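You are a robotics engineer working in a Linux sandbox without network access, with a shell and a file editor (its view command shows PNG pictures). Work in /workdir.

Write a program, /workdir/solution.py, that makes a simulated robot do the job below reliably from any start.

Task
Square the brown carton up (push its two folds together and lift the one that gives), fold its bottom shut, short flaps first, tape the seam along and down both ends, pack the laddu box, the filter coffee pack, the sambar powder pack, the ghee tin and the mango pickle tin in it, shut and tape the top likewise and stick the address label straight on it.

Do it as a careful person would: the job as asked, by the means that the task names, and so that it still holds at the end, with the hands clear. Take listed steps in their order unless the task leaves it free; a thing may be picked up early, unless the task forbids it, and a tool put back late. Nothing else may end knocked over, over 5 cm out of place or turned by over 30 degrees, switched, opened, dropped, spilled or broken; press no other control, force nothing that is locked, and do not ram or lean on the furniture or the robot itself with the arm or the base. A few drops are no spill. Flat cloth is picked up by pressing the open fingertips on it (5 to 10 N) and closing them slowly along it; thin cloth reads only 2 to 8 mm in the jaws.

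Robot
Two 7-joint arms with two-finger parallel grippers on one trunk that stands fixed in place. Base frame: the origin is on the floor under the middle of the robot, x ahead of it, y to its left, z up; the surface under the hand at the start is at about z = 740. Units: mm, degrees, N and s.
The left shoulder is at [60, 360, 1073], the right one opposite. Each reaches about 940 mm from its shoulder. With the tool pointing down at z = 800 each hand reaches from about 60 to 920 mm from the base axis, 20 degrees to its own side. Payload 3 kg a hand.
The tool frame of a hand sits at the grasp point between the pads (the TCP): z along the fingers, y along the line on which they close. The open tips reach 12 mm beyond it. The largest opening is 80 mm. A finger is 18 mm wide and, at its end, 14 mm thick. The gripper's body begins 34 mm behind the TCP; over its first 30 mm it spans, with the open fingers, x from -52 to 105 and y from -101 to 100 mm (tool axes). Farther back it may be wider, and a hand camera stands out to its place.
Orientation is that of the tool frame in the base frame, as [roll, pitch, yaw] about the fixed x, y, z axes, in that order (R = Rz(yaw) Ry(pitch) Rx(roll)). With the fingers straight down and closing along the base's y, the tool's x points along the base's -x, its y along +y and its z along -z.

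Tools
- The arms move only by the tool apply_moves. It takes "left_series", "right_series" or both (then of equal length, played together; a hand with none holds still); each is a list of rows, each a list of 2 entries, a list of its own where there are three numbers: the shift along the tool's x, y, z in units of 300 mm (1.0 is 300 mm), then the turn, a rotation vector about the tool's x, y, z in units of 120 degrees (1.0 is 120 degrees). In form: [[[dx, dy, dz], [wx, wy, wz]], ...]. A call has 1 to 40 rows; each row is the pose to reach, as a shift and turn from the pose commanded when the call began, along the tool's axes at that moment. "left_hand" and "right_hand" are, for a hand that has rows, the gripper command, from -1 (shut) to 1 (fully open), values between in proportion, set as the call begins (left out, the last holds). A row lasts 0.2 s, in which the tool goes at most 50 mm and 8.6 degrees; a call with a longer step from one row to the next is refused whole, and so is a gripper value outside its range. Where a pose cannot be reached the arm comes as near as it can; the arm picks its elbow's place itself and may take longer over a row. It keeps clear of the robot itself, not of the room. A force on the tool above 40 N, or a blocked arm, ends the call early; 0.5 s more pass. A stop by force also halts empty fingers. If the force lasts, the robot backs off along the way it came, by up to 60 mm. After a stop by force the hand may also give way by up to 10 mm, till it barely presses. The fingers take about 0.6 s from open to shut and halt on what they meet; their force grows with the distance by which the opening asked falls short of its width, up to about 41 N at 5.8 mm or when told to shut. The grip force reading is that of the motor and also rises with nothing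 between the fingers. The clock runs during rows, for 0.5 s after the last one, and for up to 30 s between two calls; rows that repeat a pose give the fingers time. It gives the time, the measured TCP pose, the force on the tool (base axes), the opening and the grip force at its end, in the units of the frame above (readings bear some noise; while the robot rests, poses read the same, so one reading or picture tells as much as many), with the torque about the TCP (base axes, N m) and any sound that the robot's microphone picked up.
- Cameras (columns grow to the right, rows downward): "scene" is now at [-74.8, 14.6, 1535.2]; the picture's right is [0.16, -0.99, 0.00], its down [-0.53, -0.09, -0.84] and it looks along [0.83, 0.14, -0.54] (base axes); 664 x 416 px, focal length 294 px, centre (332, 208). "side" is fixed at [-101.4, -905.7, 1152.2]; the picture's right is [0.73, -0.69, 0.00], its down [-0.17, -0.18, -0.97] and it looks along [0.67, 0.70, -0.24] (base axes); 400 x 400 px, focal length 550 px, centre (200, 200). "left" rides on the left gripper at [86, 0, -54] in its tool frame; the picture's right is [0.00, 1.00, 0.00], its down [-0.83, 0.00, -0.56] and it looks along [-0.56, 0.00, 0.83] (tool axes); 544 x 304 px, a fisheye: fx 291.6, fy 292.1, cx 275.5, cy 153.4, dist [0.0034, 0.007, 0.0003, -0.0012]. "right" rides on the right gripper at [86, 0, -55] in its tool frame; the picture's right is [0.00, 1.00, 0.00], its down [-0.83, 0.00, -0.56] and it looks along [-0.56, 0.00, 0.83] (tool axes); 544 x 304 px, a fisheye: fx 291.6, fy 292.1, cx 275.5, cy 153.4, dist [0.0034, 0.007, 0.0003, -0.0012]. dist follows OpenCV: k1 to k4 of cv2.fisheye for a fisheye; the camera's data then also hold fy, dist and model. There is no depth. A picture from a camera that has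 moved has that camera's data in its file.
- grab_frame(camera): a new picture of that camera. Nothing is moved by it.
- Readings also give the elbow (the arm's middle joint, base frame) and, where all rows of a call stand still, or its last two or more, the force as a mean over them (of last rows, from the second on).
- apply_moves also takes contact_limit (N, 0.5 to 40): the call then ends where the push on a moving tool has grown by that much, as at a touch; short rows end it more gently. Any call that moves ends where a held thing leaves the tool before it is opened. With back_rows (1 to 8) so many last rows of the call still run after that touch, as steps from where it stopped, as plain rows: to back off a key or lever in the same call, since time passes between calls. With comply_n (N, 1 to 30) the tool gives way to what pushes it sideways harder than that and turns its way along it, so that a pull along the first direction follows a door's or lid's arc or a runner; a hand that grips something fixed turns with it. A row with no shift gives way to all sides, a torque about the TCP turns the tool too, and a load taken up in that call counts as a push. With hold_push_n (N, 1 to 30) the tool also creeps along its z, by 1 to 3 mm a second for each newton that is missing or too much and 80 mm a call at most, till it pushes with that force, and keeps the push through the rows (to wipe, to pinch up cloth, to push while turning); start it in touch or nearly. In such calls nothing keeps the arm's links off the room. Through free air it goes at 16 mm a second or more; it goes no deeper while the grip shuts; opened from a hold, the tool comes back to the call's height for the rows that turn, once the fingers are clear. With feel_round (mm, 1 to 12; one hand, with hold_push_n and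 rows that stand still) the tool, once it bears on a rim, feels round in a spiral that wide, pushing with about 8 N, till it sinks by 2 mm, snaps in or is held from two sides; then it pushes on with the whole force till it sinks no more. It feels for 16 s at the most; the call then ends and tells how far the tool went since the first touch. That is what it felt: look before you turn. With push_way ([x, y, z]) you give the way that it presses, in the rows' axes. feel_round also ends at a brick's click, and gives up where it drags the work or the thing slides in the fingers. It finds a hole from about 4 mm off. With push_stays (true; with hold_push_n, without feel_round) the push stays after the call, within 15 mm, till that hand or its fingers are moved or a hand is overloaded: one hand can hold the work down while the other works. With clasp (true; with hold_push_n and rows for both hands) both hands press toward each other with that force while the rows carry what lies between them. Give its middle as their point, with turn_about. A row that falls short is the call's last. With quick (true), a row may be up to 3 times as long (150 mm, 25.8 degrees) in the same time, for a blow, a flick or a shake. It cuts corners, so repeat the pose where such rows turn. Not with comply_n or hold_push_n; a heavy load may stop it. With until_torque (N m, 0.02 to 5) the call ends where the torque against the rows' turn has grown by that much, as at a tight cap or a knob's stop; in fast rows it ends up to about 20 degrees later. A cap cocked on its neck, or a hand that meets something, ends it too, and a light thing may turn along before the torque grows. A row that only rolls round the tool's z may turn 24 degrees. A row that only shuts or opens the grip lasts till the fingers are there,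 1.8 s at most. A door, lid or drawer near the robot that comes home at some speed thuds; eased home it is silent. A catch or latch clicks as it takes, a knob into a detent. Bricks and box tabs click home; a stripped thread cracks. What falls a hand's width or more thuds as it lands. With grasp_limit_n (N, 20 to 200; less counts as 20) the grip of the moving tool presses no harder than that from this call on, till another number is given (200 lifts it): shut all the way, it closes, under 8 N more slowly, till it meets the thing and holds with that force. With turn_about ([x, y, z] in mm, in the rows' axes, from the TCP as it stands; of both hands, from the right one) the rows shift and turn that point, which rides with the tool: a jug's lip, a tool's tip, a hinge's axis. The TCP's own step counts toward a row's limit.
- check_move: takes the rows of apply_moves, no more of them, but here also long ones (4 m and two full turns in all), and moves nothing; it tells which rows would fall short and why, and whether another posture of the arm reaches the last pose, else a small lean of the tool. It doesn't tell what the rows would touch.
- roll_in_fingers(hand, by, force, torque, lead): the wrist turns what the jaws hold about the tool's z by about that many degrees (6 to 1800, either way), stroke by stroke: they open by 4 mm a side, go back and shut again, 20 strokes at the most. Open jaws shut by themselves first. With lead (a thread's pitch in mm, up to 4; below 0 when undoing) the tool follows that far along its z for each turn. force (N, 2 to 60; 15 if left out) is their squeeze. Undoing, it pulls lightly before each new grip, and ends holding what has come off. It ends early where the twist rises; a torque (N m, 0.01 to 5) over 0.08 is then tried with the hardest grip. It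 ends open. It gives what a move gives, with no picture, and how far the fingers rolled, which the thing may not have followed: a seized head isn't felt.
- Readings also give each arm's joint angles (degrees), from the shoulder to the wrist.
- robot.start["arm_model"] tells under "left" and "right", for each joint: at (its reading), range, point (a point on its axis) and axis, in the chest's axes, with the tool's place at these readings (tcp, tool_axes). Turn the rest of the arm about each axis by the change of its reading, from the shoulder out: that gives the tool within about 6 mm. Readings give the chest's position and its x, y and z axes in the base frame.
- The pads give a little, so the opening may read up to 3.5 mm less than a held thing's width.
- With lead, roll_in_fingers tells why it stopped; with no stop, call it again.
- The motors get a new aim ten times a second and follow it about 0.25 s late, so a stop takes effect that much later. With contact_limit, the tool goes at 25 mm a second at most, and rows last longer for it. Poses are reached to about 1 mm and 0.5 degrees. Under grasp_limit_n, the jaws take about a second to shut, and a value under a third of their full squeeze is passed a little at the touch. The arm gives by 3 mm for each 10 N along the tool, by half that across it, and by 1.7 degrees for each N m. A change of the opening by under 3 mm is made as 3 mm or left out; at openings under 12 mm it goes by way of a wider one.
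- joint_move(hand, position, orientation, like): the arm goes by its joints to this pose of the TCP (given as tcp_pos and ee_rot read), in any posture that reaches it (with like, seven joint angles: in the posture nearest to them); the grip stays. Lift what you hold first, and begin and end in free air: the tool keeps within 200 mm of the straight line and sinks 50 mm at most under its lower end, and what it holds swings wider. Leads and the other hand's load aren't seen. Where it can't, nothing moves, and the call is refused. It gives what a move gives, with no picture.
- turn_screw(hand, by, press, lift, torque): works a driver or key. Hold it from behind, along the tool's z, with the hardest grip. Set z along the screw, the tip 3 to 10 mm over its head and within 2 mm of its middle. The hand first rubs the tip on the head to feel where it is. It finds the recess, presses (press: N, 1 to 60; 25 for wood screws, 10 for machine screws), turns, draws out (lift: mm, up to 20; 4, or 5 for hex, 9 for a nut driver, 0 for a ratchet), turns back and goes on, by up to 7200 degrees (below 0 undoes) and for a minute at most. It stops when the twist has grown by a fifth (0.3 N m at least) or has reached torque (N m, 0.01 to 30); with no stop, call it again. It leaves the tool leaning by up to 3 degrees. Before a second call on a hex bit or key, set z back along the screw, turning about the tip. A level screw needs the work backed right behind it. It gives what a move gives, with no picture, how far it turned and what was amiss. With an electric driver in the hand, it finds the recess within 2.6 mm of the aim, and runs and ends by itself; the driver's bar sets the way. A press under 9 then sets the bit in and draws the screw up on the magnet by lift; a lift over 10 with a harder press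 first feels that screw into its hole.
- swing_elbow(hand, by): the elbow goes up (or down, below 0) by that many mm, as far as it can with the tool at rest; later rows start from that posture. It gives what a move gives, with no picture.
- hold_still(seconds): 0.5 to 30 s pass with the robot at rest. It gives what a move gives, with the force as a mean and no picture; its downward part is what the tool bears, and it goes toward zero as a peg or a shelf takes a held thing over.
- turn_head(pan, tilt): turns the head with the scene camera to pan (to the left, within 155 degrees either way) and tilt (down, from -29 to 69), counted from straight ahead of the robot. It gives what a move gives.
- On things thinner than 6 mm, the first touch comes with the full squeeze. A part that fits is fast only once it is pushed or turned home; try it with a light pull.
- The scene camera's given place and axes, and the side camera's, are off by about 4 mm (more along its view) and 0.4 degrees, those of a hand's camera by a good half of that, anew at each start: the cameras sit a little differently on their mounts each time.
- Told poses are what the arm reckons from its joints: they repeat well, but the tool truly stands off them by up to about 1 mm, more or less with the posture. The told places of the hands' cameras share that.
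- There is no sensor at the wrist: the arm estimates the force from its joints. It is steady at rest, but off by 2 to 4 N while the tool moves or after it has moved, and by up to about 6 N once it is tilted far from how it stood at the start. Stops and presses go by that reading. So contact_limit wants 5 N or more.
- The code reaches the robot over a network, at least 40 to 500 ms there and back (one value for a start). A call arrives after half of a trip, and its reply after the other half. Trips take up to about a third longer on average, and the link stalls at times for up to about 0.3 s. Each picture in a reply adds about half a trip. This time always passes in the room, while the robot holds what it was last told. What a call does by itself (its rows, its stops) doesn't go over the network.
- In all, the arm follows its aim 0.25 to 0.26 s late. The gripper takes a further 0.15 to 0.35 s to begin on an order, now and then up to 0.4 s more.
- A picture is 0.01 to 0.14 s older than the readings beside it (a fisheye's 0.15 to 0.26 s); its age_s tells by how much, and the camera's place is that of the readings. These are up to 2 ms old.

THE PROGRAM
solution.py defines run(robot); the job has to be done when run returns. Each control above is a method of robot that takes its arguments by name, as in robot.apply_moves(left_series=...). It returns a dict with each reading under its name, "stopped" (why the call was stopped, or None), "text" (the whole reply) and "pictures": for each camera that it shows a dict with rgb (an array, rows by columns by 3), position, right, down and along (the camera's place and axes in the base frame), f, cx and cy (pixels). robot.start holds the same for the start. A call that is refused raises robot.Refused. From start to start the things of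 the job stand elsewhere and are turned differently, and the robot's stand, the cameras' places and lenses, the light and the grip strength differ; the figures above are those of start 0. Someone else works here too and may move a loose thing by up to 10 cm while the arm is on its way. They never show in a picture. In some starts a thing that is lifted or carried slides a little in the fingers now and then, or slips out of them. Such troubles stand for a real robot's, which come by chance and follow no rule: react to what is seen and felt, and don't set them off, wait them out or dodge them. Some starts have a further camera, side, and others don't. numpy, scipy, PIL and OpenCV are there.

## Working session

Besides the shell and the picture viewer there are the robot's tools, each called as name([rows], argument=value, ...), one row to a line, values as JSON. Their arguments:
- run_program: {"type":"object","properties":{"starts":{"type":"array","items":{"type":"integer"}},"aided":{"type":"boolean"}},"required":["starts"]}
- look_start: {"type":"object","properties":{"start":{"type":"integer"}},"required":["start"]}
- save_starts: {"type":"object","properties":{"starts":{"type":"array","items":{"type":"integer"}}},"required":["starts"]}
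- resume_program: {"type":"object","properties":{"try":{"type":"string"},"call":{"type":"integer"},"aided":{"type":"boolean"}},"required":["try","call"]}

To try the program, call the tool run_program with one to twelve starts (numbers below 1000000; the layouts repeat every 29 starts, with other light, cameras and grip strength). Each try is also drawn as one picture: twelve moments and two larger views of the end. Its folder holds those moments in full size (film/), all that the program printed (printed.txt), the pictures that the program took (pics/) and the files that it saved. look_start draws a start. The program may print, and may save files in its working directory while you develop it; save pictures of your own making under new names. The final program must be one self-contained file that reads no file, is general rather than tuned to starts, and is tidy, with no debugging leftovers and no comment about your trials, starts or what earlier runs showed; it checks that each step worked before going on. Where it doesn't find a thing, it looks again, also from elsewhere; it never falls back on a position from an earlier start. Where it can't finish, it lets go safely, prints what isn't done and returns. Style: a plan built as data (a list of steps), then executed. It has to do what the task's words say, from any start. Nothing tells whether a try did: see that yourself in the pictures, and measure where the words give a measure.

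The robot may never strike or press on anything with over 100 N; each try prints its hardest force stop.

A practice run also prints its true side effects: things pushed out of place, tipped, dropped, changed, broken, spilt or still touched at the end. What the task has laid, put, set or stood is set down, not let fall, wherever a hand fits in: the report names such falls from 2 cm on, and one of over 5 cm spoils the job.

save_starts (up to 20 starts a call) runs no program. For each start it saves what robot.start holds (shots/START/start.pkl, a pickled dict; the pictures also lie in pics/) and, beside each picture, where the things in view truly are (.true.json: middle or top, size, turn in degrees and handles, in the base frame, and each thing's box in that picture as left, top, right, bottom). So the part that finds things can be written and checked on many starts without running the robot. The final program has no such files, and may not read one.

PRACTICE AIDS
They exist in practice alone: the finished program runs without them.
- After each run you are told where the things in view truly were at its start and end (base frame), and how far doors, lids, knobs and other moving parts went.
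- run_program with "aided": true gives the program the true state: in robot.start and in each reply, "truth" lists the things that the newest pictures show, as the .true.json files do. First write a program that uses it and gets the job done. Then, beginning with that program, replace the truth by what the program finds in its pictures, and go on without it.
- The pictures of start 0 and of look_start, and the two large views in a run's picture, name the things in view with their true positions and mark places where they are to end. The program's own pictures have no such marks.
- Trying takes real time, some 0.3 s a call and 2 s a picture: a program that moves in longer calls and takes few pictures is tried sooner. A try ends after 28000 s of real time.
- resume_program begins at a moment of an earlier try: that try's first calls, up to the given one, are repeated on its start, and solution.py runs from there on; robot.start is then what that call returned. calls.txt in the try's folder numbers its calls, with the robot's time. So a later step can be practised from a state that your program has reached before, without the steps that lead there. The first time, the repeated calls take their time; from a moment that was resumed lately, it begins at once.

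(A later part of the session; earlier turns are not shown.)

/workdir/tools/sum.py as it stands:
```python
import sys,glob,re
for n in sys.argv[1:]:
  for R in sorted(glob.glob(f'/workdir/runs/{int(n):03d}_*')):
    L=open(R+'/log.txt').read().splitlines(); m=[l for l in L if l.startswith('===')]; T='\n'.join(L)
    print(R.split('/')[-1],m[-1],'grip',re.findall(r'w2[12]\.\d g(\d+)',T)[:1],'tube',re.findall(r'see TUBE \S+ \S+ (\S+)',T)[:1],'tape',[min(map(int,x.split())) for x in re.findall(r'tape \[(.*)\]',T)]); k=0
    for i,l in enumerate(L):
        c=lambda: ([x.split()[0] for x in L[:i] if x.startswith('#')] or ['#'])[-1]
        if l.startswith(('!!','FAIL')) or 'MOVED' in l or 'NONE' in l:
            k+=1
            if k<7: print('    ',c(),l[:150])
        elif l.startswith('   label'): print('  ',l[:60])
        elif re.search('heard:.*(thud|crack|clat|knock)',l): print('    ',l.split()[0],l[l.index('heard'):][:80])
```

run_program(starts=[30,36,38,41,29,62,71,60,66,61], aided=true)

```text
start 30: the program ran to its end; ended at 954 s after 387 calls; force stops 0; side effects: none; picture: runs/079_start30/film.png
truly, at the start (base frame, mm): brown carton middle [692.0, -106.0, 742.0], turned -77.0 degrees; laddu box middle [633.0, 288.0, 757.0], turned 5.0 degrees; brown carton inside top [649.0, -116.0, 818.0], turned -77.0 degrees; filter coffee pack middle [658.0, 123.0, 758.0], turned -9.0 degrees; sambar powder pack middle [823.0, 266.0, 755.0], turned -9.0 degrees; ghee tin middle [758.0, 144.0, 760.0], turned -66.0 degrees; mango pickle tin middle [868.0, 174.0, 760.0], turned -81.0 degrees; address label middle [894.0, -286.0, 815.0], turned -86.0 degrees; brown carton back bottom flap middle [638.0, -272.0, 751.0], turned to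 0.0 degrees (shut 90.0, open 0.0); brown carton front bottom flap middle [606.0, -125.0, 742.0], turned to 0.0 degrees (shut 90.0, open 0.0); brown carton left bottom flap middle [602.0, -90.0, 748.0], turned to 0.0 degrees (shut 90.0, open 0.0); brown carton back wall middle [725.0, -252.0, 751.0], turned to 178.0 degrees (shut 90.0, open 0.0); brown carton left wall middle [685.0, -72.0, 748.0], turned to 2.0 degrees (shut 90.0, open 0.0); brown carton back top flap middle [812.0, -233.0, 751.0], turned to 0.0 degrees (shut 90.0, open 0.0); brown carton front top flap middle [779.0, -87.0, 742.0], turned to 0.0 degrees (shut 90.0, open 0.0); brown carton left top flap middle [767.0, -53.0, 748.0], turned to 0.0 degrees (shut 90.0, open 0.0)
truly, at the end (base frame, mm): brown carton middle [757.0, -110.0, 792.0], turned -98.0 degrees; address label middle [645.0, -102.0, 845.0], turned -8.0 degrees; brown carton right top flap middle [669.0, -175.0, 839.0], turned to 89.7 degrees (shut 90.0, open 0.0); brown carton left top flap middle [693.0, -29.0, 839.0], turned to 89.7 degrees (shut 90.0, open 0.0); brown carton right wall middle [665.0, -213.0, 792.0], turned to 87.7 degrees (shut 90.0, open 0.0); brown carton back top flap middle [642.0, -100.0, 843.0], turned to 90.0 degrees (shut 90.0, open 0.0); brown carton left wall middle [697.0, 9.0, 792.0], turned to 87.7 degrees (shut 90.0, open 0.0); brown carton front top flap middle [720.0, -105.0, 843.0], turned to 90.0 degrees (shut 90.0, open 0.0); brown carton back wall middle [604.0, -94.0, 792.0], turned to 92.3 degrees (shut 90.0, open 0.0)
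truly, parts that move: brown carton back bottom flap turns from 90 (shut) to 0 (open) degrees: 0 at the start, 0 to 90.3 on the way, 90 at the end; brown carton front bottom flap turns from 90 (shut) to 0 (open) degrees: 0 at the start, 0 to 90.3 on the way, 90 at the end; brown carton left bottom flap turns from 90 (shut) to 0 (open) degrees: 0 at the start, 0 to 114 on the way, 89.7 at the end; brown carton back wall turns from 90 (shut) to 0 (open) degrees: 178 at the start, 45.5 to 178 on the way, 92.3 at the end; brown carton left wall turns from 90 (shut) to 0 (open) degrees: 2 at the start, 2 to 134.5 on the way, 87.7 at the end; brown carton back top flap turns from 90 (shut) to 0 (open) degrees: 0 at the start, -100.9 to 90.1 on the way, 90 at the end; brown carton front top flap turns from 90 (shut) to 0 (open) degrees: 0 at the start, -102.1 to 90 on the way, 90 at the end; brown carton left top flap turns from 90 (shut) to 0 (open) degrees: 0 at the start, -103.8 to 102.5 on the way, 89.7 at the end
Trouble in 'tape the bottom': the arm stopped: stopped in row 7 (right hand): the held thing left the tool; the commanded pose is now the measured one

start 36: the program ran to its end; ended at 119 s after 74 calls; force stops 0; side effects: none; picture: runs/079_start36/film.png
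truly, at the start (base frame, mm): brown carton middle [690.0, -77.0, 742.0], turned -105.0 degrees; laddu box middle [640.0, 273.0, 757.0], turned 21.0 degrees; brown carton inside top [647.0, -66.0, 818.0], turned -105.0 degrees; filter coffee pack middle [645.0, 107.0, 758.0], turned 4.0 degrees; sambar powder pack middle [819.0, 269.0, 755.0], turned -13.0 degrees; ghee tin middle [747.0, 169.0, 760.0], turned -93.0 degrees; mango pickle tin middle [841.0, 146.0, 760.0], turned -59.0 degrees; address label middle [897.0, -246.0, 815.0], turned -94.0 degrees; brown carton back bottom flap middle [565.0, -199.0, 751.0], turned to 0.0 degrees (shut 90.0, open 0.0); brown carton right bottom flap middle [560.0, -234.0, 744.0], turned to -0.0 degrees (shut 90.0, open 0.0); brown carton back wall middle [651.0, -222.0, 751.0], turned to 178.0 degrees (shut 90.0, open 0.0); brown carton front bottom flap middle [605.0, -54.0, 742.0], turned to 0.0 degrees (shut 90.0, open 0.0); brown carton left bottom flap middle [618.0, -21.0, 748.0], turned to 0.0 degrees (shut 90.0, open 0.0); brown carton left wall middle [700.0, -43.0, 748.0], turned to 2.0 degrees (shut 90.0, open 0.0); brown carton back top flap middle [737.0, -245.0, 751.0], turned to 0.0 degrees (shut 90.0, open 0.0); brown carton front top flap middle [776.0, -101.0, 742.0], turned to 0.0 degrees (shut 90.0, open 0.0)
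truly, at the end (base frame, mm): brown carton middle [727.0, -179.0, 742.0], turned -91.0 degrees; laddu box middle [640.0, 273.0, 757.0], turned 21.0 degrees; brown carton inside top [683.0, -178.0, 818.0], turned -91.0 degrees; filter coffee pack middle [645.0, 107.0, 758.0], turned 4.0 degrees; sambar powder pack middle [819.0, 269.0, 755.0], turned -13.0 degrees; ghee tin middle [747.0, 169.0, 760.0], turned -93.0 degrees; mango pickle tin middle [841.0, 146.0, 760.0], turned -59.0 degrees; address label middle [897.0, -246.0, 815.0], turned -94.0 degrees; brown carton back bottom flap middle [638.0, -193.0, 894.0], turned to 0.5 degrees (shut 90.0, open 0.0); brown carton back wall middle [727.0, -195.0, 895.0], turned to 96.0 degrees (shut 90.0, open 0.0); brown carton right bottom flap middle [640.0, -296.0, 818.0], turned to 1.5 degrees (shut 90.0, open 0.0); brown carton right wall middle [725.0, -299.0, 818.0], turned to 84.0 degrees (shut 90.0, open 0.0); brown carton back top flap middle [816.0, -197.0, 895.0], turned to 0.1 degrees (shut 90.0, open 0.0); brown carton left bottom flap middle [645.0, -74.0, 818.0], turned to 0.4 degrees (shut 90.0, open 0.0); brown carton right top flap middle [810.0, -301.0, 818.0], turned to 0.1 degrees (shut 90.0, open 0.0); brown carton left wall middle [730.0, -75.0, 818.0], turned to 84.0 degrees (shut 90.0, open 0.0)
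truly, parts that move: brown carton back bottom flap turns from 90 (shut) to 0 (open) degrees: 0 at the start, 0 to 0.5 on the way, 0.5 at the end; brown carton right bottom flap turns from 90 (shut) to 0 (open) degrees: -0 at the start, -0.1 to 2.6 on the way, 1.5 at the end; brown carton back wall turns from 90 (shut) to 0 (open) degrees: 178 at the start, 45 to 178 on the way, 96 at the end; brown carton front bottom flap turns from 90 (shut) to 0 (open) degrees: 0 at the start, 0 to 0.1 on the way, 0.1 at the end; brown carton left bottom flap turns from 90 (shut) to 0 (open) degrees: 0 at the start, 0 to 0.4 on the way, 0.4 at the end; brown carton left wall turns from 90 (shut) to 0 (open) degrees: 2 at the start, 2 to 135 on the way, 84 at the end; brown carton back top flap turns from 90 (shut) to 0 (open) degrees: 0 at the start, 0 to 0.1 on the way, 0.1 at the end; brown carton front top flap turns from 90 (shut) to 0 (open) degrees: 0 at the start, 0 to 0 on the way, 0 at the end
Trouble in 'fold the bottom shut': the carton is not to be seen at its place
Trouble in 'fold the bottom shut': the carton is not to be seen at its place

start 38: the program ran to its end; ended at 940 s after 384 calls; force stops 1, the hardest at 40 N; side effects: none; picture: runs/079_start38/film.png
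truly, at the start (base frame, mm): brown carton middle [744.0, -97.0, 742.0], turned -120.0 degrees; laddu box middle [657.0, 213.0, 757.0], turned -1.0 degrees; brown carton inside top [706.0, -75.0, 818.0], turned -120.0 degrees; filter coffee pack middle [613.0, 106.0, 758.0], turned -2.0 degrees; sambar powder pack middle [813.0, 245.0, 755.0], turned -13.0 degrees; ghee tin middle [715.0, 109.0, 760.0], turned -109.0 degrees; mango pickle tin middle [843.0, 130.0, 760.0], turned -78.0 degrees; address label middle [903.0, -305.0, 815.0], turned -82.0 degrees; brown carton back bottom flap middle [593.0, -183.0, 751.0], turned to 0.0 degrees (shut 90.0, open 0.0); brown carton right bottom flap middle [578.0, -215.0, 744.0], turned to -0.0 degrees (shut 90.0, open 0.0); brown carton back wall middle [670.0, -227.0, 751.0], turned to 178.0 degrees (shut 90.0, open 0.0); brown carton front bottom flap middle [667.0, -53.0, 742.0], turned to 0.0 degrees (shut 90.0, open 0.0); brown carton left bottom flap middle [688.0, -24.0, 748.0], turned to 0.0 degrees (shut 90.0, open 0.0); brown carton back top flap middle [747.0, -271.0, 751.0], turned to 0.0 degrees (shut 90.0, open 0.0); brown carton left wall middle [762.0, -67.0, 748.0], turned to 2.0 degrees (shut 90.0, open 0.0); brown carton front top flap middle [821.0, -141.0, 742.0], turned to 0.0 degrees (shut 90.0, open 0.0)
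truly, at the end (base frame, mm): brown carton middle [762.0, -137.0, 792.0], turned -95.0 degrees; address label middle [659.0, -140.0, 845.0], turned -5.0 degrees; brown carton right top flap middle [679.0, -204.0, 839.0], turned to 89.9 degrees (shut 90.0, open 0.0); brown carton left top flap middle [692.0, -57.0, 839.0], turned to 89.9 degrees (shut 90.0, open 0.0); brown carton back top flap middle [647.0, -127.0, 843.0], turned to 90.2 degrees (shut 90.0, open 0.0); brown carton right wall middle [675.0, -242.0, 792.0], turned to 89.8 degrees (shut 90.0, open 0.0); brown carton front top flap middle [724.0, -133.0, 843.0], turned to 90.1 degrees (shut 90.0, open 0.0); brown carton left wall middle [695.0, -19.0, 792.0], turned to 89.8 degrees (shut 90.0, open 0.0); brown carton back wall middle [609.0, -123.0, 792.0], turned to 90.2 degrees (shut 90.0, open 0.0)
truly, parts that move: brown carton back bottom flap turns from 90 (shut) to 0 (open) degrees: 0 at the start, -0.4 to 90.3 on the way, 90 at the end; brown carton right bottom flap turns from 90 (shut) to 0 (open) degrees: -0 at the start, -0.1 to 114.7 on the way, 89.7 at the end; brown carton back wall turns from 90 (shut) to 0 (open) degrees: 178 at the start, 45 to 178 on the way, 90.2 at the end; brown carton front bottom flap turns from 90 (shut) to 0 (open) degrees: 0 at the start, 0 to 90.3 on the way, 90 at the end; brown carton left bottom flap turns from 90 (shut) to 0 (open) degrees: 0 at the start, 0 to 118 on the way, 89.7 at the end; brown carton back top flap turns from 90 (shut) to 0 (open) degrees: 0 at the start, -101.2 to 90.2 on the way, 90.2 at the end; brown carton left wall turns from 90 (shut) to 0 (open) degrees: 2 at the start, 2 to 135 on the way, 89.8 at the end; brown carton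 front top flap turns from 90 (shut) to 0 (open) degrees: 0 at the start, -101 to 90.2 on the way, 90.1 at the end
Trouble in 'stick the label on': the arm stopped: stopped in row 3 (right hand): the force on the tool passed its limit at 40 N (the readings are from after the stop); the commanded pose is now the measured one

start 41: the program ran to its end; ended at 1005 s after 417 calls; force stops 0; side effects: none; picture: runs/079_start41/film.png
truly, at the start (base frame, mm): brown carton middle [729.0, -115.0, 742.0], turned -104.0 degrees; laddu box middle [624.0, 280.0, 757.0], turned -32.0 degrees; brown carton inside top [686.0, -104.0, 818.0], turned -104.0 degrees; filter coffee pack middle [612.0, 155.0, 758.0], turned -26.0 degrees; sambar powder pack middle [771.0, 253.0, 755.0], turned -9.0 degrees; ghee tin middle [762.0, 81.0, 760.0], turned -83.0 degrees; mango pickle tin middle [854.0, 137.0, 760.0], turned -75.0 degrees; address label middle [891.0, -285.0, 815.0], turned -95.0 degrees; brown carton back bottom flap middle [606.0, -238.0, 751.0], turned to 0.0 degrees (shut 90.0, open 0.0); brown carton right bottom flap middle [602.0, -273.0, 744.0], turned to -0.0 degrees (shut 90.0, open 0.0); brown carton back wall middle [692.0, -260.0, 751.0], turned to 178.0 degrees (shut 90.0, open 0.0); brown carton back top flap middle [779.0, -282.0, 751.0], turned to 0.0 degrees (shut 90.0, open 0.0); brown carton front bottom flap middle [643.0, -93.0, 742.0], turned to 0.0 degrees (shut 90.0, open 0.0); brown carton left bottom flap middle [655.0, -60.0, 748.0], turned to 0.0 degrees (shut 90.0, open 0.0); brown carton left wall middle [737.0, -80.0, 748.0], turned to 2.0 degrees (shut 90.0, open 0.0); brown carton front top flap middle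 [815.0, -136.0, 742.0], turned to 0.0 degrees (shut 90.0, open 0.0)
truly, at the end (base frame, mm): brown carton middle [732.0, 415.0, 792.0], turned -85.0 degrees; brown carton inside top [655.0, 408.0, 748.0], turned -85.0 degrees; address label middle [673.0, 336.0, 845.0], turned 25.0 degrees; brown carton right top flap middle [663.0, 338.0, 839.0], turned to 89.9 degrees (shut 90.0, open 0.0); brown carton right wall middle [664.0, 300.0, 792.0], turned to 92.3 degrees (shut 90.0, open 0.0); brown carton back top flap middle [616.0, 411.0, 843.0], turned to 90.2 degrees (shut 90.0, open 0.0); brown carton front top flap middle [694.0, 411.0, 843.0], turned to 90.2 degrees (shut 90.0, open 0.0)
truly, parts that move: brown carton back bottom flap turns from 90 (shut) to 0 (open) degrees: 0 at the start, 0 to 90.3 on the way, 90 at the end; brown carton right bottom flap turns from 90 (shut) to 0 (open) degrees: -0 at the start, -0.1 to 110.2 on the way, 89.7 at the end; brown carton back wall turns from 90 (shut) to 0 (open) degrees: 178 at the start, 45 to 178 on the way, 87.7 at the end; brown carton back top flap turns from 90 (shut) to 0 (open) degrees: 0 at the start, -100.8 to 90.3 on the way, 90.2 at the end; brown carton front bottom flap turns from 90 (shut) to 0 (open) degrees: 0 at the start, 0 to 90.3 on the way, 90 at the end; brown carton left bottom flap turns from 90 (shut) to 0 (open) degrees: 0 at the start, 0 to 118.6 on the way, 89.7 at the end; brown carton left wall turns from 90 (shut) to 0 (open) degrees: 2 at the start, 2 to 135 on the way, 92.3 at the end; brown carton front top flap turns from 90 (shut) to 0 (open) degrees: 0 at the start, -101.2 to 90.3 on the way, 90.2 at the end
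Trouble in 'stick the label on': the label is not on the carton
Trouble in 'stick the label on': the address label is not to be seen at its place
Trouble in 'stick the label on': the right hand fell short of its pose

start 29: the program ran to its end; ended at 298 s after 165 calls; force stops 0; side effects: none; picture: runs/079_start29/film.png
truly, at the start (base frame, mm): brown carton middle [691.0, -83.0, 742.0], turned -103.0 degrees; laddu box middle [623.0, 234.0, 757.0], turned 3.0 degrees; brown carton inside top [648.0, -74.0, 818.0], turned -103.0 degrees; filter coffee pack middle [640.0, 134.0, 758.0], turned -11.0 degrees; sambar powder pack middle [863.0, 215.0, 755.0], turned 23.0 degrees; ghee tin middle [741.0, 135.0, 760.0], turned -68.0 degrees; mango pickle tin middle [884.0, 97.0, 760.0], turned -103.0 degrees; address label middle [912.0, -229.0, 815.0], turned -107.0 degrees; brown carton back wall middle [659.0, -230.0, 751.0], turned to 178.0 degrees (shut 90.0, open 0.0); brown carton back bottom flap middle [572.0, -210.0, 751.0], turned to 0.0 degrees (shut 90.0, open 0.0); brown carton right bottom flap middle [568.0, -245.0, 744.0], turned to -0.0 degrees (shut 90.0, open 0.0); brown carton back top flap middle [745.0, -249.0, 751.0], turned to 0.0 degrees (shut 90.0, open 0.0); brown carton front bottom flap middle [605.0, -64.0, 742.0], turned to 0.0 degrees (shut 90.0, open 0.0); brown carton front top flap middle [778.0, -103.0, 742.0], turned to 0.0 degrees (shut 90.0, open 0.0); brown carton left wall middle [699.0, -49.0, 748.0], turned to 2.0 degrees (shut 90.0, open 0.0); brown carton left bottom flap middle [616.0, -31.0, 748.0], turned to 0.0 degrees (shut 90.0, open 0.0)
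truly, at the end (base frame, mm): brown carton middle [584.0, -188.0, 866.0], turned -93.0 degrees; laddu box middle [623.0, 234.0, 757.0], turned 3.0 degrees; brown carton inside top [661.0, -192.0, 911.0], turned -93.0 degrees; filter coffee pack middle [640.0, 134.0, 758.0], turned -11.0 degrees; sambar powder pack middle [863.0, 215.0, 755.0], turned 23.0 degrees; ghee tin middle [741.0, 135.0, 760.0], turned -68.0 degrees; mango pickle tin middle [775.0, 226.0, 760.0], turned -96.0 degrees; address label middle [912.0, -229.0, 815.0], turned -107.0 degrees; brown carton right bottom flap middle [657.0, -266.0, 915.0], turned to 87.1 degrees (shut 90.0, open 0.0); brown carton front bottom flap middle [614.0, -190.0, 941.0], turned to 52.1 degrees (shut 90.0, open 0.0); brown carton back bottom flap middle [707.0, -195.0, 941.0], turned to 51.9 degrees (shut 90.0, open 0.0); brown carton right wall middle [655.0, -304.0, 866.0], turned to 89.9 degrees (shut 90.0, open 0.0); brown carton left bottom flap middle [665.0, -119.0, 915.0], turned to 87.2 degrees (shut 90.0, open 0.0); brown carton back wall middle [737.0, -197.0, 866.0], turned to 90.1 degrees (shut 90.0, open 0.0); brown carton left wall middle [667.0, -81.0, 866.0], turned to 89.9 degrees (shut 90.0, open 0.0); brown carton right top flap middle [654.0, -304.0, 782.0], turned to 0.0 degrees (shut 90.0, open 0.0)
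truly, parts that move: brown carton back wall turns from 90 (shut) to 0 (open) degrees: 178 at the start, 45 to 178 on the way, 90.1 at the end; brown carton back bottom flap turns from 90 (shut) to 0 (open) degrees: 0 at the start, -0.4 to 90 on the way, 51.9 at the end; brown carton right bottom flap turns from 90 (shut) to 0 (open) degrees: -0 at the start, -0 to 111.5 on the way, 87.1 at the end; brown carton back top flap turns from 90 (shut) to 0 (open) degrees: 0 at the start, -0.3 to 2.3 on the way, 0.6 at the end; brown carton front bottom flap turns from 90 (shut) to 0 (open) degrees: 0 at the start, 0 to 90 on the way, 52.1 at the end; brown carton front top flap turns from 90 (shut) to 0 (open) degrees: 0 at the start, 0 to 1.8 on the way, 1.8 at the end; brown carton left wall turns from 90 (shut) to 0 (open) degrees: 2 at the start, 2 to 135 on the way, 89.9 at the end; brown carton left bottom flap turns from 90 (shut) to 0 (open) degrees: 0 at the start, 0 to 118.3 on the way, 87.2 at the end
Trouble in 'tape the bottom': the arm stopped: stopped in row 9 (right hand): the held thing left the tool; the commanded pose is now the measured one
Trouble in 'tape the bottom': the tape gun is not to be seen at its place
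Trouble in 'tape the bottom': cannot find the tape gun
Trouble in 'tape the bottom': the tape gun is not to be seen at its place

start 62: the program ran to its end; ended at 1036 s after 440 calls; force stops 1, the hardest at 40 N; side effects: none; picture: runs/079_start62/film.png
truly, at the start (base frame, mm): brown carton middle [671.0, -128.0, 742.0], turned -88.0 degrees; laddu box middle [702.0, 211.0, 757.0], turned -15.0 degrees; brown carton inside top [627.0, -130.0, 818.0], turned -88.0 degrees; filter coffee pack middle [702.0, 62.0, 758.0], turned 18.0 degrees; sambar powder pack middle [827.0, 226.0, 755.0], turned -6.0 degrees; ghee tin middle [804.0, 50.0, 760.0], turned -96.0 degrees; mango pickle tin middle [881.0, 113.0, 760.0], turned -80.0 degrees; address label middle [963.0, -311.0, 815.0], turned -118.0 degrees; brown carton back bottom flap middle [588.0, -281.0, 751.0], turned to 0.0 degrees (shut 90.0, open 0.0); brown carton right bottom flap middle [593.0, -316.0, 744.0], turned to -0.0 degrees (shut 90.0, open 0.0); brown carton back wall middle [676.0, -278.0, 751.0], turned to 178.0 degrees (shut 90.0, open 0.0); brown carton front bottom flap middle [583.0, -131.0, 742.0], turned to 0.0 degrees (shut 90.0, open 0.0); brown carton right wall middle [678.0, -313.0, 744.0], turned to 2.0 degrees (shut 90.0, open 0.0); brown carton left bottom flap middle [585.0, -96.0, 748.0], turned to 0.0 degrees (shut 90.0, open 0.0); brown carton left wall middle [670.0, -93.0, 748.0], turned to 2.0 degrees (shut 90.0, open 0.0); brown carton back top flap middle [765.0, -275.0, 751.0], turned to 0.0 degrees (shut 90.0, open 0.0)
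truly, at the end (base frame, mm): brown carton middle [763.0, 71.0, 792.0], turned -94.0 degrees; address label middle [654.0, 72.0, 845.0], turned -2.0 degrees; brown carton back top flap middle [647.0, 75.0, 843.0], turned to 90.0 degrees (shut 90.0, open 0.0); brown carton left top flap middle [691.0, 148.0, 839.0], turned to 89.7 degrees (shut 90.0, open 0.0); brown carton front top flap middle [725.0, 74.0, 843.0], turned to 89.8 degrees (shut 90.0, open 0.0); brown carton right top flap middle [681.0, 1.0, 839.0], turned to 89.7 degrees (shut 90.0, open 0.0); brown carton back wall middle [609.0, 77.0, 792.0], turned to 91.4 degrees (shut 90.0, open 0.0); brown carton left wall middle [693.0, 186.0, 792.0], turned to 88.6 degrees (shut 90.0, open 0.0); brown carton right wall middle [679.0, -37.0, 792.0], turned to 88.6 degrees (shut 90.0, open 0.0)
truly, parts that move: brown carton back bottom flap turns from 90 (shut) to 0 (open) degrees: 0 at the start, -0.1 to 90.3 on the way, 90 at the end; brown carton right bottom flap turns from 90 (shut) to 0 (open) degrees: -0 at the start, -0.2 to 112.7 on the way, 89.7 at the end; brown carton back wall turns from 90 (shut) to 0 (open) degrees: 178 at the start, 45 to 178 on the way, 91.4 at the end; brown carton front bottom flap turns from 90 (shut) to 0 (open) degrees: 0 at the start, 0 to 90.3 on the way, 90 at the end; brown carton right wall turns from 90 (shut) to 0 (open) degrees: 2 at the start, 2 to 135 on the way, 88.6 at the end; brown carton left bottom flap turns from 90 (shut) to 0 (open) degrees: 0 at the start, 0 to 118.9 on the way, 89.7 at the end; brown carton left wall turns from 90 (shut) to 0 (open) degrees: 2 at the start, 2 to 135 on the way, 88.6 at the end; brown carton back top flap turns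 from 90 (shut) to 0 (open) degrees: 0 at the start, -100.3 to 90 on the way, 90 at the end
Trouble in 'stick the label on': the arm stopped: stopped in row 3 (right hand): the force on the tool passed its limit at 40 N (the readings are from after the stop); the commanded pose is now the measured one

start 71: the program ran to its end; ended at 186 s after 110 calls; force stops 0; side effects: none; picture: runs/079_start71/film.png
truly, at the start (base frame, mm): brown carton middle [650.0, -264.0, 742.0], turned -65.0 degrees; laddu box middle [649.0, 27.0, 757.0], turned 18.0 degrees; brown carton inside top [610.0, -283.0, 818.0], turned -65.0 degrees; filter coffee pack middle [606.0, -88.0, 758.0], turned -13.0 degrees; sambar powder pack middle [790.0, 79.0, 755.0], turned -3.0 degrees; ghee tin middle [768.0, -72.0, 760.0], turned -116.0 degrees; mango pickle tin middle [887.0, -29.0, 760.0], turned -111.0 degrees; address label middle [914.0, -450.0, 815.0], turned -103.0 degrees; brown carton back bottom flap middle [634.0, -438.0, 751.0], turned to 0.0 degrees (shut 90.0, open 0.0); brown carton front bottom flap middle [570.0, -302.0, 742.0], turned to 0.0 degrees (shut 90.0, open 0.0); brown carton left bottom flap middle [558.0, -269.0, 748.0], turned to 0.0 degrees (shut 90.0, open 0.0); brown carton right bottom flap middle [653.0, -468.0, 744.0], turned to -0.0 degrees (shut 90.0, open 0.0); brown carton back wall middle [714.0, -399.0, 751.0], turned to 178.0 degrees (shut 90.0, open 0.0); brown carton left wall middle [635.0, -232.0, 748.0], turned to 2.0 degrees (shut 90.0, open 0.0); brown carton right wall middle [730.0, -431.0, 744.0], turned to 2.0 degrees (shut 90.0, open 0.0); brown carton back top flap middle [795.0, -361.0, 751.0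], turned to 0.0 degrees (shut 90.0, open 0.0)
truly, at the end (base frame, mm): brown carton middle [650.0, -264.0, 742.0], turned -65.0 degrees; laddu box middle [650.0, 203.0, 757.0], turned -12.0 degrees; brown carton inside top [610.0, -283.0, 818.0], turned -65.0 degrees; filter coffee pack middle [769.0, 255.0, 758.0], turned -11.0 degrees; sambar powder pack middle [790.0, 79.0, 755.0], turned -3.0 degrees; ghee tin middle [768.0, -72.0, 760.0], turned -116.0 degrees; mango pickle tin middle [770.0, 168.0, 760.0], turned -95.0 degrees; address label middle [914.0, -450.0, 815.0], turned -103.0 degrees; brown carton left bottom flap middle [558.0, -269.0, 748.0], turned to 0.0 degrees (shut 90.0, open 0.0); brown carton front bottom flap middle [570.0, -302.0, 742.0], turned to 0.0 degrees (shut 90.0, open 0.0); brown carton back bottom flap middle [634.0, -438.0, 751.0], turned to 0.0 degrees (shut 90.0, open 0.0); brown carton left wall middle [635.0, -232.0, 748.0], turned to 2.0 degrees (shut 90.0, open 0.0); brown carton back wall middle [714.0, -399.0, 751.0], turned to 178.0 degrees (shut 90.0, open 0.0); brown carton right bottom flap middle [653.0, -468.0, 744.0], turned to -0.0 degrees (shut 90.0, open 0.0); brown carton right wall middle [730.0, -431.0, 744.0], turned to 2.0 degrees (shut 90.0, open 0.0); brown carton left top flap middle [712.0, -196.0, 748.0], turned to 0.0 degrees (shut 90.0, open 0.0)
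truly, parts that move: brown carton back bottom flap turns from 90 (shut) to 0 (open) degrees: 0 at the start, 0 to 0 on the way, 0 at the end; brown carton front bottom flap turns from 90 (shut) to 0 (open) degrees: 0 at the start, 0 to 0 on the way, 0 at the end; brown carton left bottom flap turns from 90 (shut) to 0 (open) degrees: 0 at the start, 0 to 0 on the way, 0 at the end; brown carton right bottom flap turns from 90 (shut) to 0 (open) degrees: -0 at the start, -0 to -0 on the way, -0 at the end; brown carton back wall turns from 90 (shut) to 0 (open) degrees: 178 at the start, 178 to 178 on the way, 178 at the end; brown carton left wall turns from 90 (shut) to 0 (open) degrees: 2 at the start, 2 to 2 on the way, 2 at the end; brown carton right wall turns from 90 (shut) to 0 (open) degrees: 2 at the start, 2 to 2 on the way, 2 at the end; brown carton back top flap turns from 90 (shut) to 0 (open) degrees: 0 at the start, 0 to 0 on the way, 0 at the end
Trouble in 'clear the work area': the hand has landed on the laddu box
Trouble in 'clear the work area': there is no free place for the sambar powder pack
Trouble in 'clear the work area': there is no free place for the sambar powder pack
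Trouble in 'clear the work area': there is no free place for the sambar powder pack

start 60: the program ran to its end; ended at 347 s after 169 calls; force stops 0; side effects: none; picture: runs/079_start60/film.png
truly, at the start (base frame, mm): brown carton middle [678.0, -86.0, 742.0], turned -83.0 degrees; laddu box middle [645.0, 296.0, 757.0], turned 11.0 degrees; brown carton inside top [634.0, -91.0, 818.0], turned -83.0 degrees; filter coffee pack middle [660.0, 121.0, 758.0], turned -2.0 degrees; sambar powder pack middle [839.0, 240.0, 755.0], turned -23.0 degrees; ghee tin middle [753.0, 148.0, 760.0], turned -94.0 degrees; mango pickle tin middle [843.0, 135.0, 760.0], turned -89.0 degrees; address label middle [901.0, -281.0, 815.0], turned -118.0 degrees; brown carton back bottom flap middle [608.0, -245.0, 751.0], turned to 0.0 degrees (shut 90.0, open 0.0); brown carton back wall middle [696.0, -234.0, 751.0], turned to 178.0 degrees (shut 90.0, open 0.0); brown carton back top flap middle [784.0, -224.0, 751.0], turned to 0.0 degrees (shut 90.0, open 0.0); brown carton front bottom flap middle [590.0, -96.0, 742.0], turned to 0.0 degrees (shut 90.0, open 0.0); brown carton left bottom flap middle [590.0, -61.0, 748.0], turned to 0.0 degrees (shut 90.0, open 0.0); brown carton left wall middle [674.0, -51.0, 748.0], turned to 2.0 degrees (shut 90.0, open 0.0); red tape gun middle [780.0, -494.0, 769.0], turned -5.0 degrees; brown carton front top flap middle [766.0, -75.0, 742.0], turned to 0.0 degrees (shut 90.0, open 0.0)
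truly, at the end (base frame, mm): brown carton middle [586.0, -174.0, 866.0], turned -93.0 degrees; laddu box middle [645.0, 296.0, 757.0], turned 11.0 degrees; brown carton inside top [663.0, -179.0, 911.0], turned -93.0 degrees; filter coffee pack middle [660.0, 121.0, 758.0], turned -2.0 degrees; sambar powder pack middle [839.0, 240.0, 755.0], turned -23.0 degrees; ghee tin middle [753.0, 148.0, 760.0], turned -94.0 degrees; mango pickle tin middle [843.0, 135.0, 760.0], turned -89.0 degrees; address label middle [901.0, -281.0, 815.0], turned -118.0 degrees; brown carton right bottom flap middle [660.0, -255.0, 913.0], turned to 90.0 degrees (shut 90.0, open 0.0); brown carton front bottom flap middle [624.0, -176.0, 917.0], turned to 90.3 degrees (shut 90.0, open 0.0); brown carton right wall middle [656.0, -293.0, 866.0], turned to 87.5 degrees (shut 90.0, open 0.0); brown carton back bottom flap middle [701.0, -187.0, 917.0], turned to 90.3 degrees (shut 90.0, open 0.0); brown carton left bottom flap middle [666.0, -108.0, 913.0], turned to 90.0 degrees (shut 90.0, open 0.0); brown carton back wall middle [739.0, -189.0, 866.0], turned to 92.5 degrees (shut 90.0, open 0.0); brown carton left wall middle [670.0, -70.0, 866.0], turned to 87.5 degrees (shut 90.0, open 0.0); brown carton right top flap middle [656.0, -293.0, 782.0], turned to -0.0 degrees (shut 90.0, open 0.0)
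truly, parts that move: brown carton back bottom flap turns from 90 (shut) to 0 (open) degrees: 0 at the start, 0 to 90.3 on the way, 90.3 at the end; brown carton back wall turns from 90 (shut) to 0 (open) degrees: 178 at the start, 45 to 178 on the way, 92.5 at the end; brown carton back top flap turns from 90 (shut) to 0 (open) degrees: 0 at the start, 0 to 0 on the way, 0 at the end; brown carton front bottom flap turns from 90 (shut) to 0 (open) degrees: 0 at the start, 0 to 90.3 on the way, 90.3 at the end; brown carton left bottom flap turns from 90 (shut) to 0 (open) degrees: 0 at the start, 0 to 115.9 on the way, 90 at the end; brown carton left wall turns from 90 (shut) to 0 (open) degrees: 2 at the start, 2 to 135 on the way, 87.5 at the end; brown carton front top flap turns from 90 (shut) to 0 (open) degrees: 0 at the start, 0 to 4 on the way, 0.9 at the end; brown carton left top flap turns from 90 (shut) to 0 (open) degrees: 0 at the start, 0 to 0 on the way, 0 at the end
Trouble in 'tape the bottom': the arm stopped: stopped in row 3 (right hand): the held thing left the tool; the commanded pose is now the measured one
Trouble in 'tape the bottom': the tape gun is not to be seen at its place
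Trouble in 'tape the bottom': cannot find the tape gun
Trouble in 'tape the bottom': the tape gun is not to be seen at its place

start 66: the program ran to its end; ended at 845 s after 360 calls; force stops 0; side effects: none; picture: runs/079_start66/film.png
truly, at the start (base frame, mm): brown carton middle [707.0, -99.0, 742.0], turned -108.0 degrees; laddu box middle [622.0, 257.0, 757.0], turned 33.0 degrees; brown carton inside top [664.0, -85.0, 818.0], turned -108.0 degrees; filter coffee pack middle [616.0, 112.0, 758.0], turned 15.0 degrees; sambar powder pack middle [824.0, 225.0, 755.0], turned 23.0 degrees; ghee tin middle [766.0, 113.0, 760.0], turned -89.0 degrees; mango pickle tin middle [852.0, 111.0, 760.0], turned -107.0 degrees; address label middle [944.0, -316.0, 815.0], turned -70.0 degrees; brown carton back bottom flap middle [576.0, -214.0, 751.0], turned to 0.0 degrees (shut 90.0, open 0.0); brown carton right bottom flap middle [569.0, -248.0, 744.0], turned to -0.0 degrees (shut 90.0, open 0.0); brown carton back wall middle [660.0, -241.0, 751.0], turned to 178.0 degrees (shut 90.0, open 0.0); brown carton right wall middle [649.0, -275.0, 744.0], turned to 2.0 degrees (shut 90.0, open 0.0); brown carton back top flap middle [745.0, -269.0, 751.0], turned to 0.0 degrees (shut 90.0, open 0.0); brown carton right top flap middle [730.0, -301.0, 744.0], turned to -0.0 degrees (shut 90.0, open 0.0); brown carton front bottom flap middle [622.0, -71.0, 742.0], turned to 0.0 degrees (shut 90.0, open 0.0); brown carton left bottom flap middle [637.0, -39.0, 748.0], turned to 0.0 degrees (shut 90.0, open 0.0)
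truly, at the end (base frame, mm): brown carton middle [748.0, -145.0, 792.0], turned -94.0 degrees; address label middle [634.0, -140.0, 845.0], turned -3.0 degrees; brown carton right top flap middle [665.0, -215.0, 839.0], turned to 89.9 degrees (shut 90.0, open 0.0); brown carton back top flap middle [632.0, -141.0, 843.0], turned to 90.3 degrees (shut 90.0, open 0.0); brown carton right wall middle [664.0, -253.0, 792.0], turned to 88.6 degrees (shut 90.0, open 0.0); brown carton left top flap middle [676.0, -68.0, 839.0], turned to 89.9 degrees (shut 90.0, open 0.0); brown carton front top flap middle [710.0, -142.0, 843.0], turned to 90.3 degrees (shut 90.0, open 0.0); brown carton left wall middle [678.0, -30.0, 792.0], turned to 88.6 degrees (shut 90.0, open 0.0); brown carton back wall middle [594.0, -138.0, 792.0], turned to 91.4 degrees (shut 90.0, open 0.0)
truly, parts that move: brown carton back bottom flap turns from 90 (shut) to 0 (open) degrees: 0 at the start, 0 to 90.3 on the way, 90 at the end; brown carton right bottom flap turns from 90 (shut) to 0 (open) degrees: -0 at the start, -0.1 to 115.8 on the way, 89.7 at the end; brown carton back wall turns from 90 (shut) to 0 (open) degrees: 178 at the start, 45 to 178 on the way, 91.4 at the end; brown carton right wall turns from 90 (shut) to 0 (open) degrees: 2 at the start, 2 to 135 on the way, 88.6 at the end; brown carton back top flap turns from 90 (shut) to 0 (open) degrees: 0 at the start, -100.4 to 90.3 on the way, 90.3 at the end; brown carton right top flap turns from 90 (shut) to 0 (open) degrees: -0 at the start, -103.8 to 101.7 on the way, 89.9 at the end; brown carton front bottom flap turns from 90 (shut) to 0 (open) degrees: 0 at the start, 0 to 90.3 on the way, 90 at the end; brown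 carton left bottom flap turns from 90 (shut) to 0 (open) degrees: 0 at the start, 0 to 115.8 on the way, 89.7 at the end

start 61: the program ran to its end; ended at 154 s after 83 calls; force stops 1, the hardest at 45 N; side effects: none; picture: runs/079_start61/film.png
truly, at the start (base frame, mm): laddu box middle [654.0, 303.0, 757.0], turned 23.0 degrees; brown carton inside top [698.0, -88.0, 818.0], turned -123.0 degrees; filter coffee pack middle [651.0, 181.0, 758.0], turned -22.0 degrees; sambar powder pack middle [797.0, 273.0, 755.0], turned -3.0 degrees; ghee tin middle [795.0, 99.0, 760.0], turned -91.0 degrees; mango pickle tin middle [866.0, 195.0, 760.0], turned -86.0 degrees; address label middle [897.0, -261.0, 815.0], turned -88.0 degrees; brown carton back bottom flap middle [579.0, -189.0, 751.0], turned to 0.0 degrees (shut 90.0, open 0.0); brown carton back wall middle [653.0, -238.0, 751.0], turned to 178.0 degrees (shut 90.0, open 0.0); brown carton right bottom flap middle [563.0, -221.0, 744.0], turned to -0.0 degrees (shut 90.0, open 0.0); brown carton back top flap middle [727.0, -287.0, 751.0], turned to 0.0 degrees (shut 90.0, open 0.0); brown carton front bottom flap middle [661.0, -64.0, 742.0], turned to 0.0 degrees (shut 90.0, open 0.0); brown carton left bottom flap middle [683.0, -37.0, 748.0], turned to 0.0 degrees (shut 90.0, open 0.0); brown carton left wall middle [754.0, -83.0, 748.0], turned to 2.0 degrees (shut 90.0, open 0.0); brown carton front top flap middle [809.0, -161.0, 742.0], turned to 0.0 degrees (shut 90.0, open 0.0); brown carton left top flap middle [825.0, -130.0, 748.0], turned to 0.0 degrees (shut 90.0, open 0.0)
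truly, at the end (base frame, mm): brown carton middle [546.0, -213.0, 866.0], turned -99.0 degrees; laddu box middle [654.0, 303.0, 757.0], turned 23.0 degrees; brown carton inside top [622.0, -226.0, 911.0], turned -99.0 degrees; filter coffee pack middle [651.0, 181.0, 758.0], turned -22.0 degrees; sambar powder pack middle [797.0, 273.0, 755.0], turned -3.0 degrees; ghee tin middle [795.0, 99.0, 760.0], turned -91.0 degrees; mango pickle tin middle [866.0, 195.0, 760.0], turned -86.0 degrees; address label middle [897.0, -261.0, 815.0], turned -88.0 degrees; brown carton right bottom flap middle [610.0, -308.0, 934.0], turned to 56.9 degrees (shut 90.0, open 0.0); brown carton back bottom flap middle [696.0, -245.0, 955.0], turned to 0.7 degrees (shut 90.0, open 0.0); brown carton front bottom flap middle [546.0, -213.0, 955.0], turned to 0.0 degrees (shut 90.0, open 0.0); brown carton right wall middle [603.0, -340.0, 866.0], turned to 87.3 degrees (shut 90.0, open 0.0); brown carton left bottom flap middle [633.0, -152.0, 931.0], turned to 62.0 degrees (shut 90.0, open 0.0); brown carton back wall middle [697.0, -245.0, 866.0], turned to 92.7 degrees (shut 90.0, open 0.0); brown carton left wall middle [640.0, -119.0, 866.0], turned to 87.3 degrees (shut 90.0, open 0.0); brown carton right top flap middle [603.0, -339.0, 781.0], turned to 1.4 degrees (shut 90.0, open 0.0)
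truly, parts that move: brown carton back bottom flap turns from 90 (shut) to 0 (open) degrees: 0 at the start, 0 to 11.1 on the way, 0.7 at the end; brown carton back wall turns from 90 (shut) to 0 (open) degrees: 178 at the start, 45 to 178 on the way, 92.7 at the end; brown carton right bottom flap turns from 90 (shut) to 0 (open) degrees: -0 at the start, -0.1 to 109.3 on the way, 56.9 at the end; brown carton back top flap turns from 90 (shut) to 0 (open) degrees: 0 at the start, 0 to 0 on the way, 0 at the end; brown carton front bottom flap turns from 90 (shut) to 0 (open) degrees: 0 at the start, 0 to 0 on the way, 0 at the end; brown carton left bottom flap turns from 90 (shut) to 0 (open) degrees: 0 at the start, 0 to 121.3 on the way, 62 at the end; brown carton left wall turns from 90 (shut) to 0 (open) degrees: 2 at the start, 2 to 135 on the way, 87.3 at the end; brown carton front top flap turns from 90 (shut) to 0 (open) degrees: 0 at the start, 0 to 12.9 on the way, 11.3 at the end
Trouble in 'fold the bottom shut': the arm stopped: stopped in row 13 (right hand): the force on the tool passed its limit at 45 N (the readings are from after the stop); the commanded pose is now the measured one
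Trouble in 'fold the bottom shut': the carton is not to be seen at its place
```

```bash
cd /workdir && python3 tools/sum.py 79; grep -h "   handle" runs/079*/log.txt | cut -c10-15 | sort | tr '\n' ' '; echo; grep -h "   gripped" runs/079*/log.txt | tr -d '[]' | awk '{d=sqrt($2*$2+$3*$3); if(d>5||$5<0.9) print}'
```

```text
079_start29 === tape the bottom @92 t=191 real=208 grip ['44'] tube ['[-16]'] tape []
     #103 heard: thud
     #103 !! Trouble in 'tape the bottom': the arm stopped: stopped in row 9 (right hand): the held thing left the tool; the commanded pose is now the measured 
     #119    see TAPE_GUN NONE [('[517,-746]', 0.0, np.float64(0.0)), ('[666,-844]', 0.31, np.float64(0.42))]
     #119 !! Trouble in 'tape the bottom': the tape gun is not to be seen at its place
     #137 !! Trouble in 'tape the bottom': cannot find the tape gun
     #154    see TAPE_GUN NONE [('[516,-744]', 0.0, np.float64(0.0)), ('[632,-850]', 0.33, np.float64(0.43))]
     #154 !! Trouble in 'tape the bottom': the tape gun is not to be seen at its place
079_start30 === end @385 t=953 real=1046 grip ['45'] tube ['[-17]'] tape [31, 70, 82, 24, 72, 86]
     #88 !! Trouble in 'tape the bottom': the arm stopped: stopped in row 7 (right hand): the held thing left the tool; the commanded pose is now the measured 
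      label [-34.1  -5.6   0. ] -89.83088914444409 0.9498826
      label [-33.6  -6.    0. ] -89.60070909946964 0.9515754
      label [-34.4  -6.1   0. ] -89.38260903796152 0.9655912
079_start36 === fold the bottom shut @49 t=95 real=103 grip [] tube ['[-17]'] tape []
     #47    see UPTURNED_OPEN [686,-176] -3.3  m0.47 s1.00 err[-118.1    1.9] -2.3 MOVED 29
     #50    see UPTURNED_OPEN NONE [('[719,-182]', 0.45, np.float64(0.98)), ('[720,-182]', 0.44, np.float64(0.98))]
     #50 !! Trouble in 'fold the bottom shut': the carton is not to be seen at its place
     #64    see UPTURNED_OPEN NONE [('[307,698]', 0.0, np.float64(0.0)), ('[716,-172]', 0.4, np.float64(1.0))]
     #64 !! Trouble in 'fold the bottom shut': the carton is not to be seen at its place
     #72 FAIL fold the bottom shut
079_start38 === end @382 t=939 real=1002 grip ['42'] tube ['[-18]'] tape [27, 75, 97, 22, 71, 90]
     #331 !! Trouble in 'stick the label on': the arm stopped: stopped in row 3 (right hand): the force on the tool passed its limit at 40 N (the readings are f
      label [-26.3 -12.9   0. ] 89.87268725658788 0.960992
      label [-26.1 -12.9   0. ] -89.91769483457492 0.94049615
      label [-26.6 -12.8   0. ] 89.872945284803 0.96793175
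079_start41 === stick the label on @340 t=845 real=896 grip ['34'] tube ['[-16]'] tape [26, 80, 90, 26, 84, 88]
      label [-31.6   0.4   0. ] 89.80714285714285 -0.000487566
     #368 !! Trouble in 'stick the label on': the label is not on the carton
     #389    see LABEL NONE [('[872,-286]', 0.04, np.float64(1.0)), ('[1018,-639]', 0.13, np.float64(1.0))]
     #389 !! Trouble in 'stick the label on': the address label is not to be seen at its place
     #408 !! Trouble in 'stick the label on': the right hand fell short of its pose
     #415 FAIL stick the label on
079_start60 === tape the bottom @78 t=166 real=185 grip ['23'] tube ['[-13]'] tape []
     #108 heard: thud
     #108 !! Trouble in 'tape the bottom': the arm stopped: stopped in row 3 (right hand): the held thing left the tool; the commanded pose is now the measured 
     #123    see TAPE_GUN NONE [('[468,-467]', 0.0, np.float64(0.0)), ('[468,-467]', 0.0, np.float64(0.0))]
     #123 !! Trouble in 'tape the bottom': the tape gun is not to be seen at its place
     #141 !! Trouble in 'tape the bottom': cannot find the tape gun
     #158    see TAPE_GUN NONE [('[468,-467]', 0.0, np.float64(0.0)), ('[468,-467]', 0.0, np.float64(0.0))]
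     #158 !! Trouble in 'tape the bottom': the tape gun is not to be seen at its place
079_start61 === fold the bottom shut @49 t=96 real=118 grip [] tube ['[-18]'] tape []
     #63 !! Trouble in 'fold the bottom shut': the arm stopped: stopped in row 13 (right hand): the force on the tool passed its limit at 45 N (the readings ar
     #73    see UPTURNED_OPEN NONE [('[622,-230]', 0.43, np.float64(0.99)), ('[622,-231]', 0.44, np.float64(0.99))]
     #73 !! Trouble in 'fold the bottom shut': the carton is not to be seen at its place
     #81 FAIL fold the bottom shut
079_start62 === end @438 t=1036 real=1137 grip ['41'] tube ['[-12]'] tape [34, 74, 89, 27, 80, 99]
     #390 !! Trouble in 'stick the label on': the arm stopped: stopped in row 3 (right hand): the force on the tool passed its limit at 40 N (the readings are f
      label [-31.9  -3.    0. ] -89.09920307362529 0.9480886
      label [-31.   -2.6   0. ] -89.3431550255005 0.95404613
      label [-31.5  -3.1   0. ] -89.3146586947891 0.9629202
079_start66 === end @358 t=845 real=927 grip ['30'] tube ['[-17]'] tape [29, 78, 103, 27, 84, 92]
     #31    see TUBE [641,-216] -10.4 [-17] m0.98 s0.99 err[-1.1 -2.9] -0.4 MOVED 25
      label [-35.5  -1.2   0. ] -89.84295889688985 0.96898544
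      label [-36.   -1.1   0. ] -89.98545266832062 0.97657347
      label [-36.   -1.1   0. ] 89.96011587990944 0.9781245
079_start71 === clear the work area @10 t=8 real=13 grip [] tube [] tape []
     #38 !! Trouble in 'clear the work area': the hand has landed on the laddu box
     #50    see laddu box [650,96] 16.7  m0.96 s1.00 err[ 1.7 -1.4] -0.3 MOVED 69
     #83 !! Trouble in 'clear the work area': there is no free place for the sambar powder pack
     #92 !! Trouble in 'clear the work area': there is no free place for the sambar powder pack
     #101 !! Trouble in 'clear the work area': there is no free place for the sambar powder pack
     #108 FAIL clear the work area
 0.451  0.579  0.580  0.600  0.604  0.605  0.630  0.633  0.643  0.648  0.653  0.654  0.660 
   gripped  0.3 -0.2  0.  0.88 0.55
```

```bash
cd /workdir && for s in 29 30 60; do echo "-- $s"; awk '/see TAPE_GUN/{f=1} f{print} /!!/{if(f)exit}' runs/079_start$s/log.txt | sed 's/C\[[^ ]* //; s/(lF[^)]*)//' | cut -c1-210; done; sed -n '100,105p' runs/079_start29/calls.txt
```

```text
-- 29
   see TAPE_GUN [750,-540] 11.9  m0.91 s0.95  
#97  R[739,-543,804] w50.4 |  
#98  R[738,-542,774] |  
#99  R[759,-538,770] |  red[784,-514,769]11 
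#100  R[759,-538,769] w22.1 g44 |  
   handle 0.45116264
#102  R[758,-537,969] F[1,0,-5] |  red[784,-514,969]12 
#103  R[681,-421,1080] | bbf=80 fbf=83 stopped in row 9 (right hand): the held thing left the tool; the commanded pose is now the heard: thud
!! Trouble in 'tape the bottom': the arm stopped: stopped in row 9 (right hand): the held thing left the tool; the commanded pose is now the measured one
-- 30
   see TAPE_GUN [769,-528] -12.0  m0.91 s0.97  
#83  R[757,-526,804] w50.6 | lw=88 
#84  R[758,-526,774] | lw=88 
#85  R[777,-530,769] | lw=88 red[809,-519,769]-12 
#86  R[778,-531,769] w22.1 g45 | lw=88 
   handle 0.63359016
#88 R[778,-531,892] e[0,0,-77]/0 q[-12,38,-1,97,2,27,-3] | bbf=80 fbf=84 lw=88 red[786,-522,769]7 stopped in row 7 (right hand): the held thing left the tool; the commanded pose is now the
!! Trouble in 'tape the bottom': the arm stopped: stopped in row 7 (right hand): the held thing left the tool; the commanded pose is now the measured one
-- 60
   see TAPE_GUN [744,-509] -4.9  m0.92 s0.96  
#83  R[733,-508,805] w49.6 | lw=87 
#84  R[732,-508,774] | lw=87 
#85  R[753,-510,769] | lw=87 red[784,-494,769]-5 
#86  R[753,-510,769] w22.0 g23 | lw=87 
   handle 0.66067517
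#88  R[753,-510,968] F[2,-1,-4] | lw=88 red[784,-495,968]-5 
#89  R[680,-421,1081] F[0,-1,-4] | lw=88 red[709,-413,1063]-8t50 
#90  R[643,-366,1127] F[1,0,-6] | lw=88 red[642,-386,1099]-96t90 
#91  R[646,-336,1047] F[2,-3,-6] | lw=88 red[645,-356,1018]-98t90 
#92  R[648,-314,1046] F[0,-6,-6] | lw=88 red[646,-335,1019]-97t90  heard: rip
#93  R[648,-314,1066] F[0,-5,-7] | lw=88 red[646,-336,1038]-98t90  heard: rip
#94  R[653,-257,1104] e[0,-1,4]/0 F[1,-4,7] | lw=88 red[651,-277,1076]-95t90  heard: rrrip
#95 L[665,-126,956] (rF[2,-3,8]) | lw=88 
#96 L[599,480,1150] (rF[2,-3,7]) | lw=88 
#97 R[674,-32,1074] | lw=88 red[670,-66,1065]-95t90  heard: rrrrrrip
#98 R[679,24,1071] | lw=88 red[676,-10,1063]-95t90  heard: rrip
#99 R[687,111,989] F[1,-2,-6] | lw=88 red[683,78,997]-96t90 
#100 L[666,-116,951] w0.0 g15 R[687,111,989] F[1,-1,-6] w22.0 g23 | lw=88 
#101 L[667,-115,931] e[1,0,9]/0 F[0,2,13] R[686,111,989] F[1,-1,-6] | lw=88 
#102  R[684,96,989] e[-1,3,1]/1 F[1,6,-6] | lw=88 red[680,63,996]-96t90  heard: rip
#103  R[684,96,970] e[-1,3,2]/1 F[2,3,-5] | lw=88 red[680,63,977]-96t90  heard: rip
#104  R[687,112,952] F[1,-2,-6] | lw=88 red[683,78,959]-96t90  heard: rip
#105 L[560,400,1230] | lw=88 
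#106 R[680,32,1047] F[1,-2,-7] | lw=88 red[678,13,1019]-102t89  heard: snap
#107 R[640,-396,1261] F[1,-1,-6] |  red[638,-415,1233]-102t89 
#108 R[645,-399,1240] e[-99,110,446]/167 q[52,-27,-51,130,-123,27,-65] |  stopped in row 3 (right hand): the held thing left the tool; the commanded pose is now the heard: thud
!! Trouble in 'tape the bottom': the arm stopped: stopped in row 3 (right hand): the held thing left the tool; the commanded pose is now the measured one
100 203.6 s apply_moves
101 203.7 s grab_frame
102 206.4 s apply_moves
103 209.4 s apply_moves
104 209.5 s grab_frame
105 209.7 s grab_frame
```

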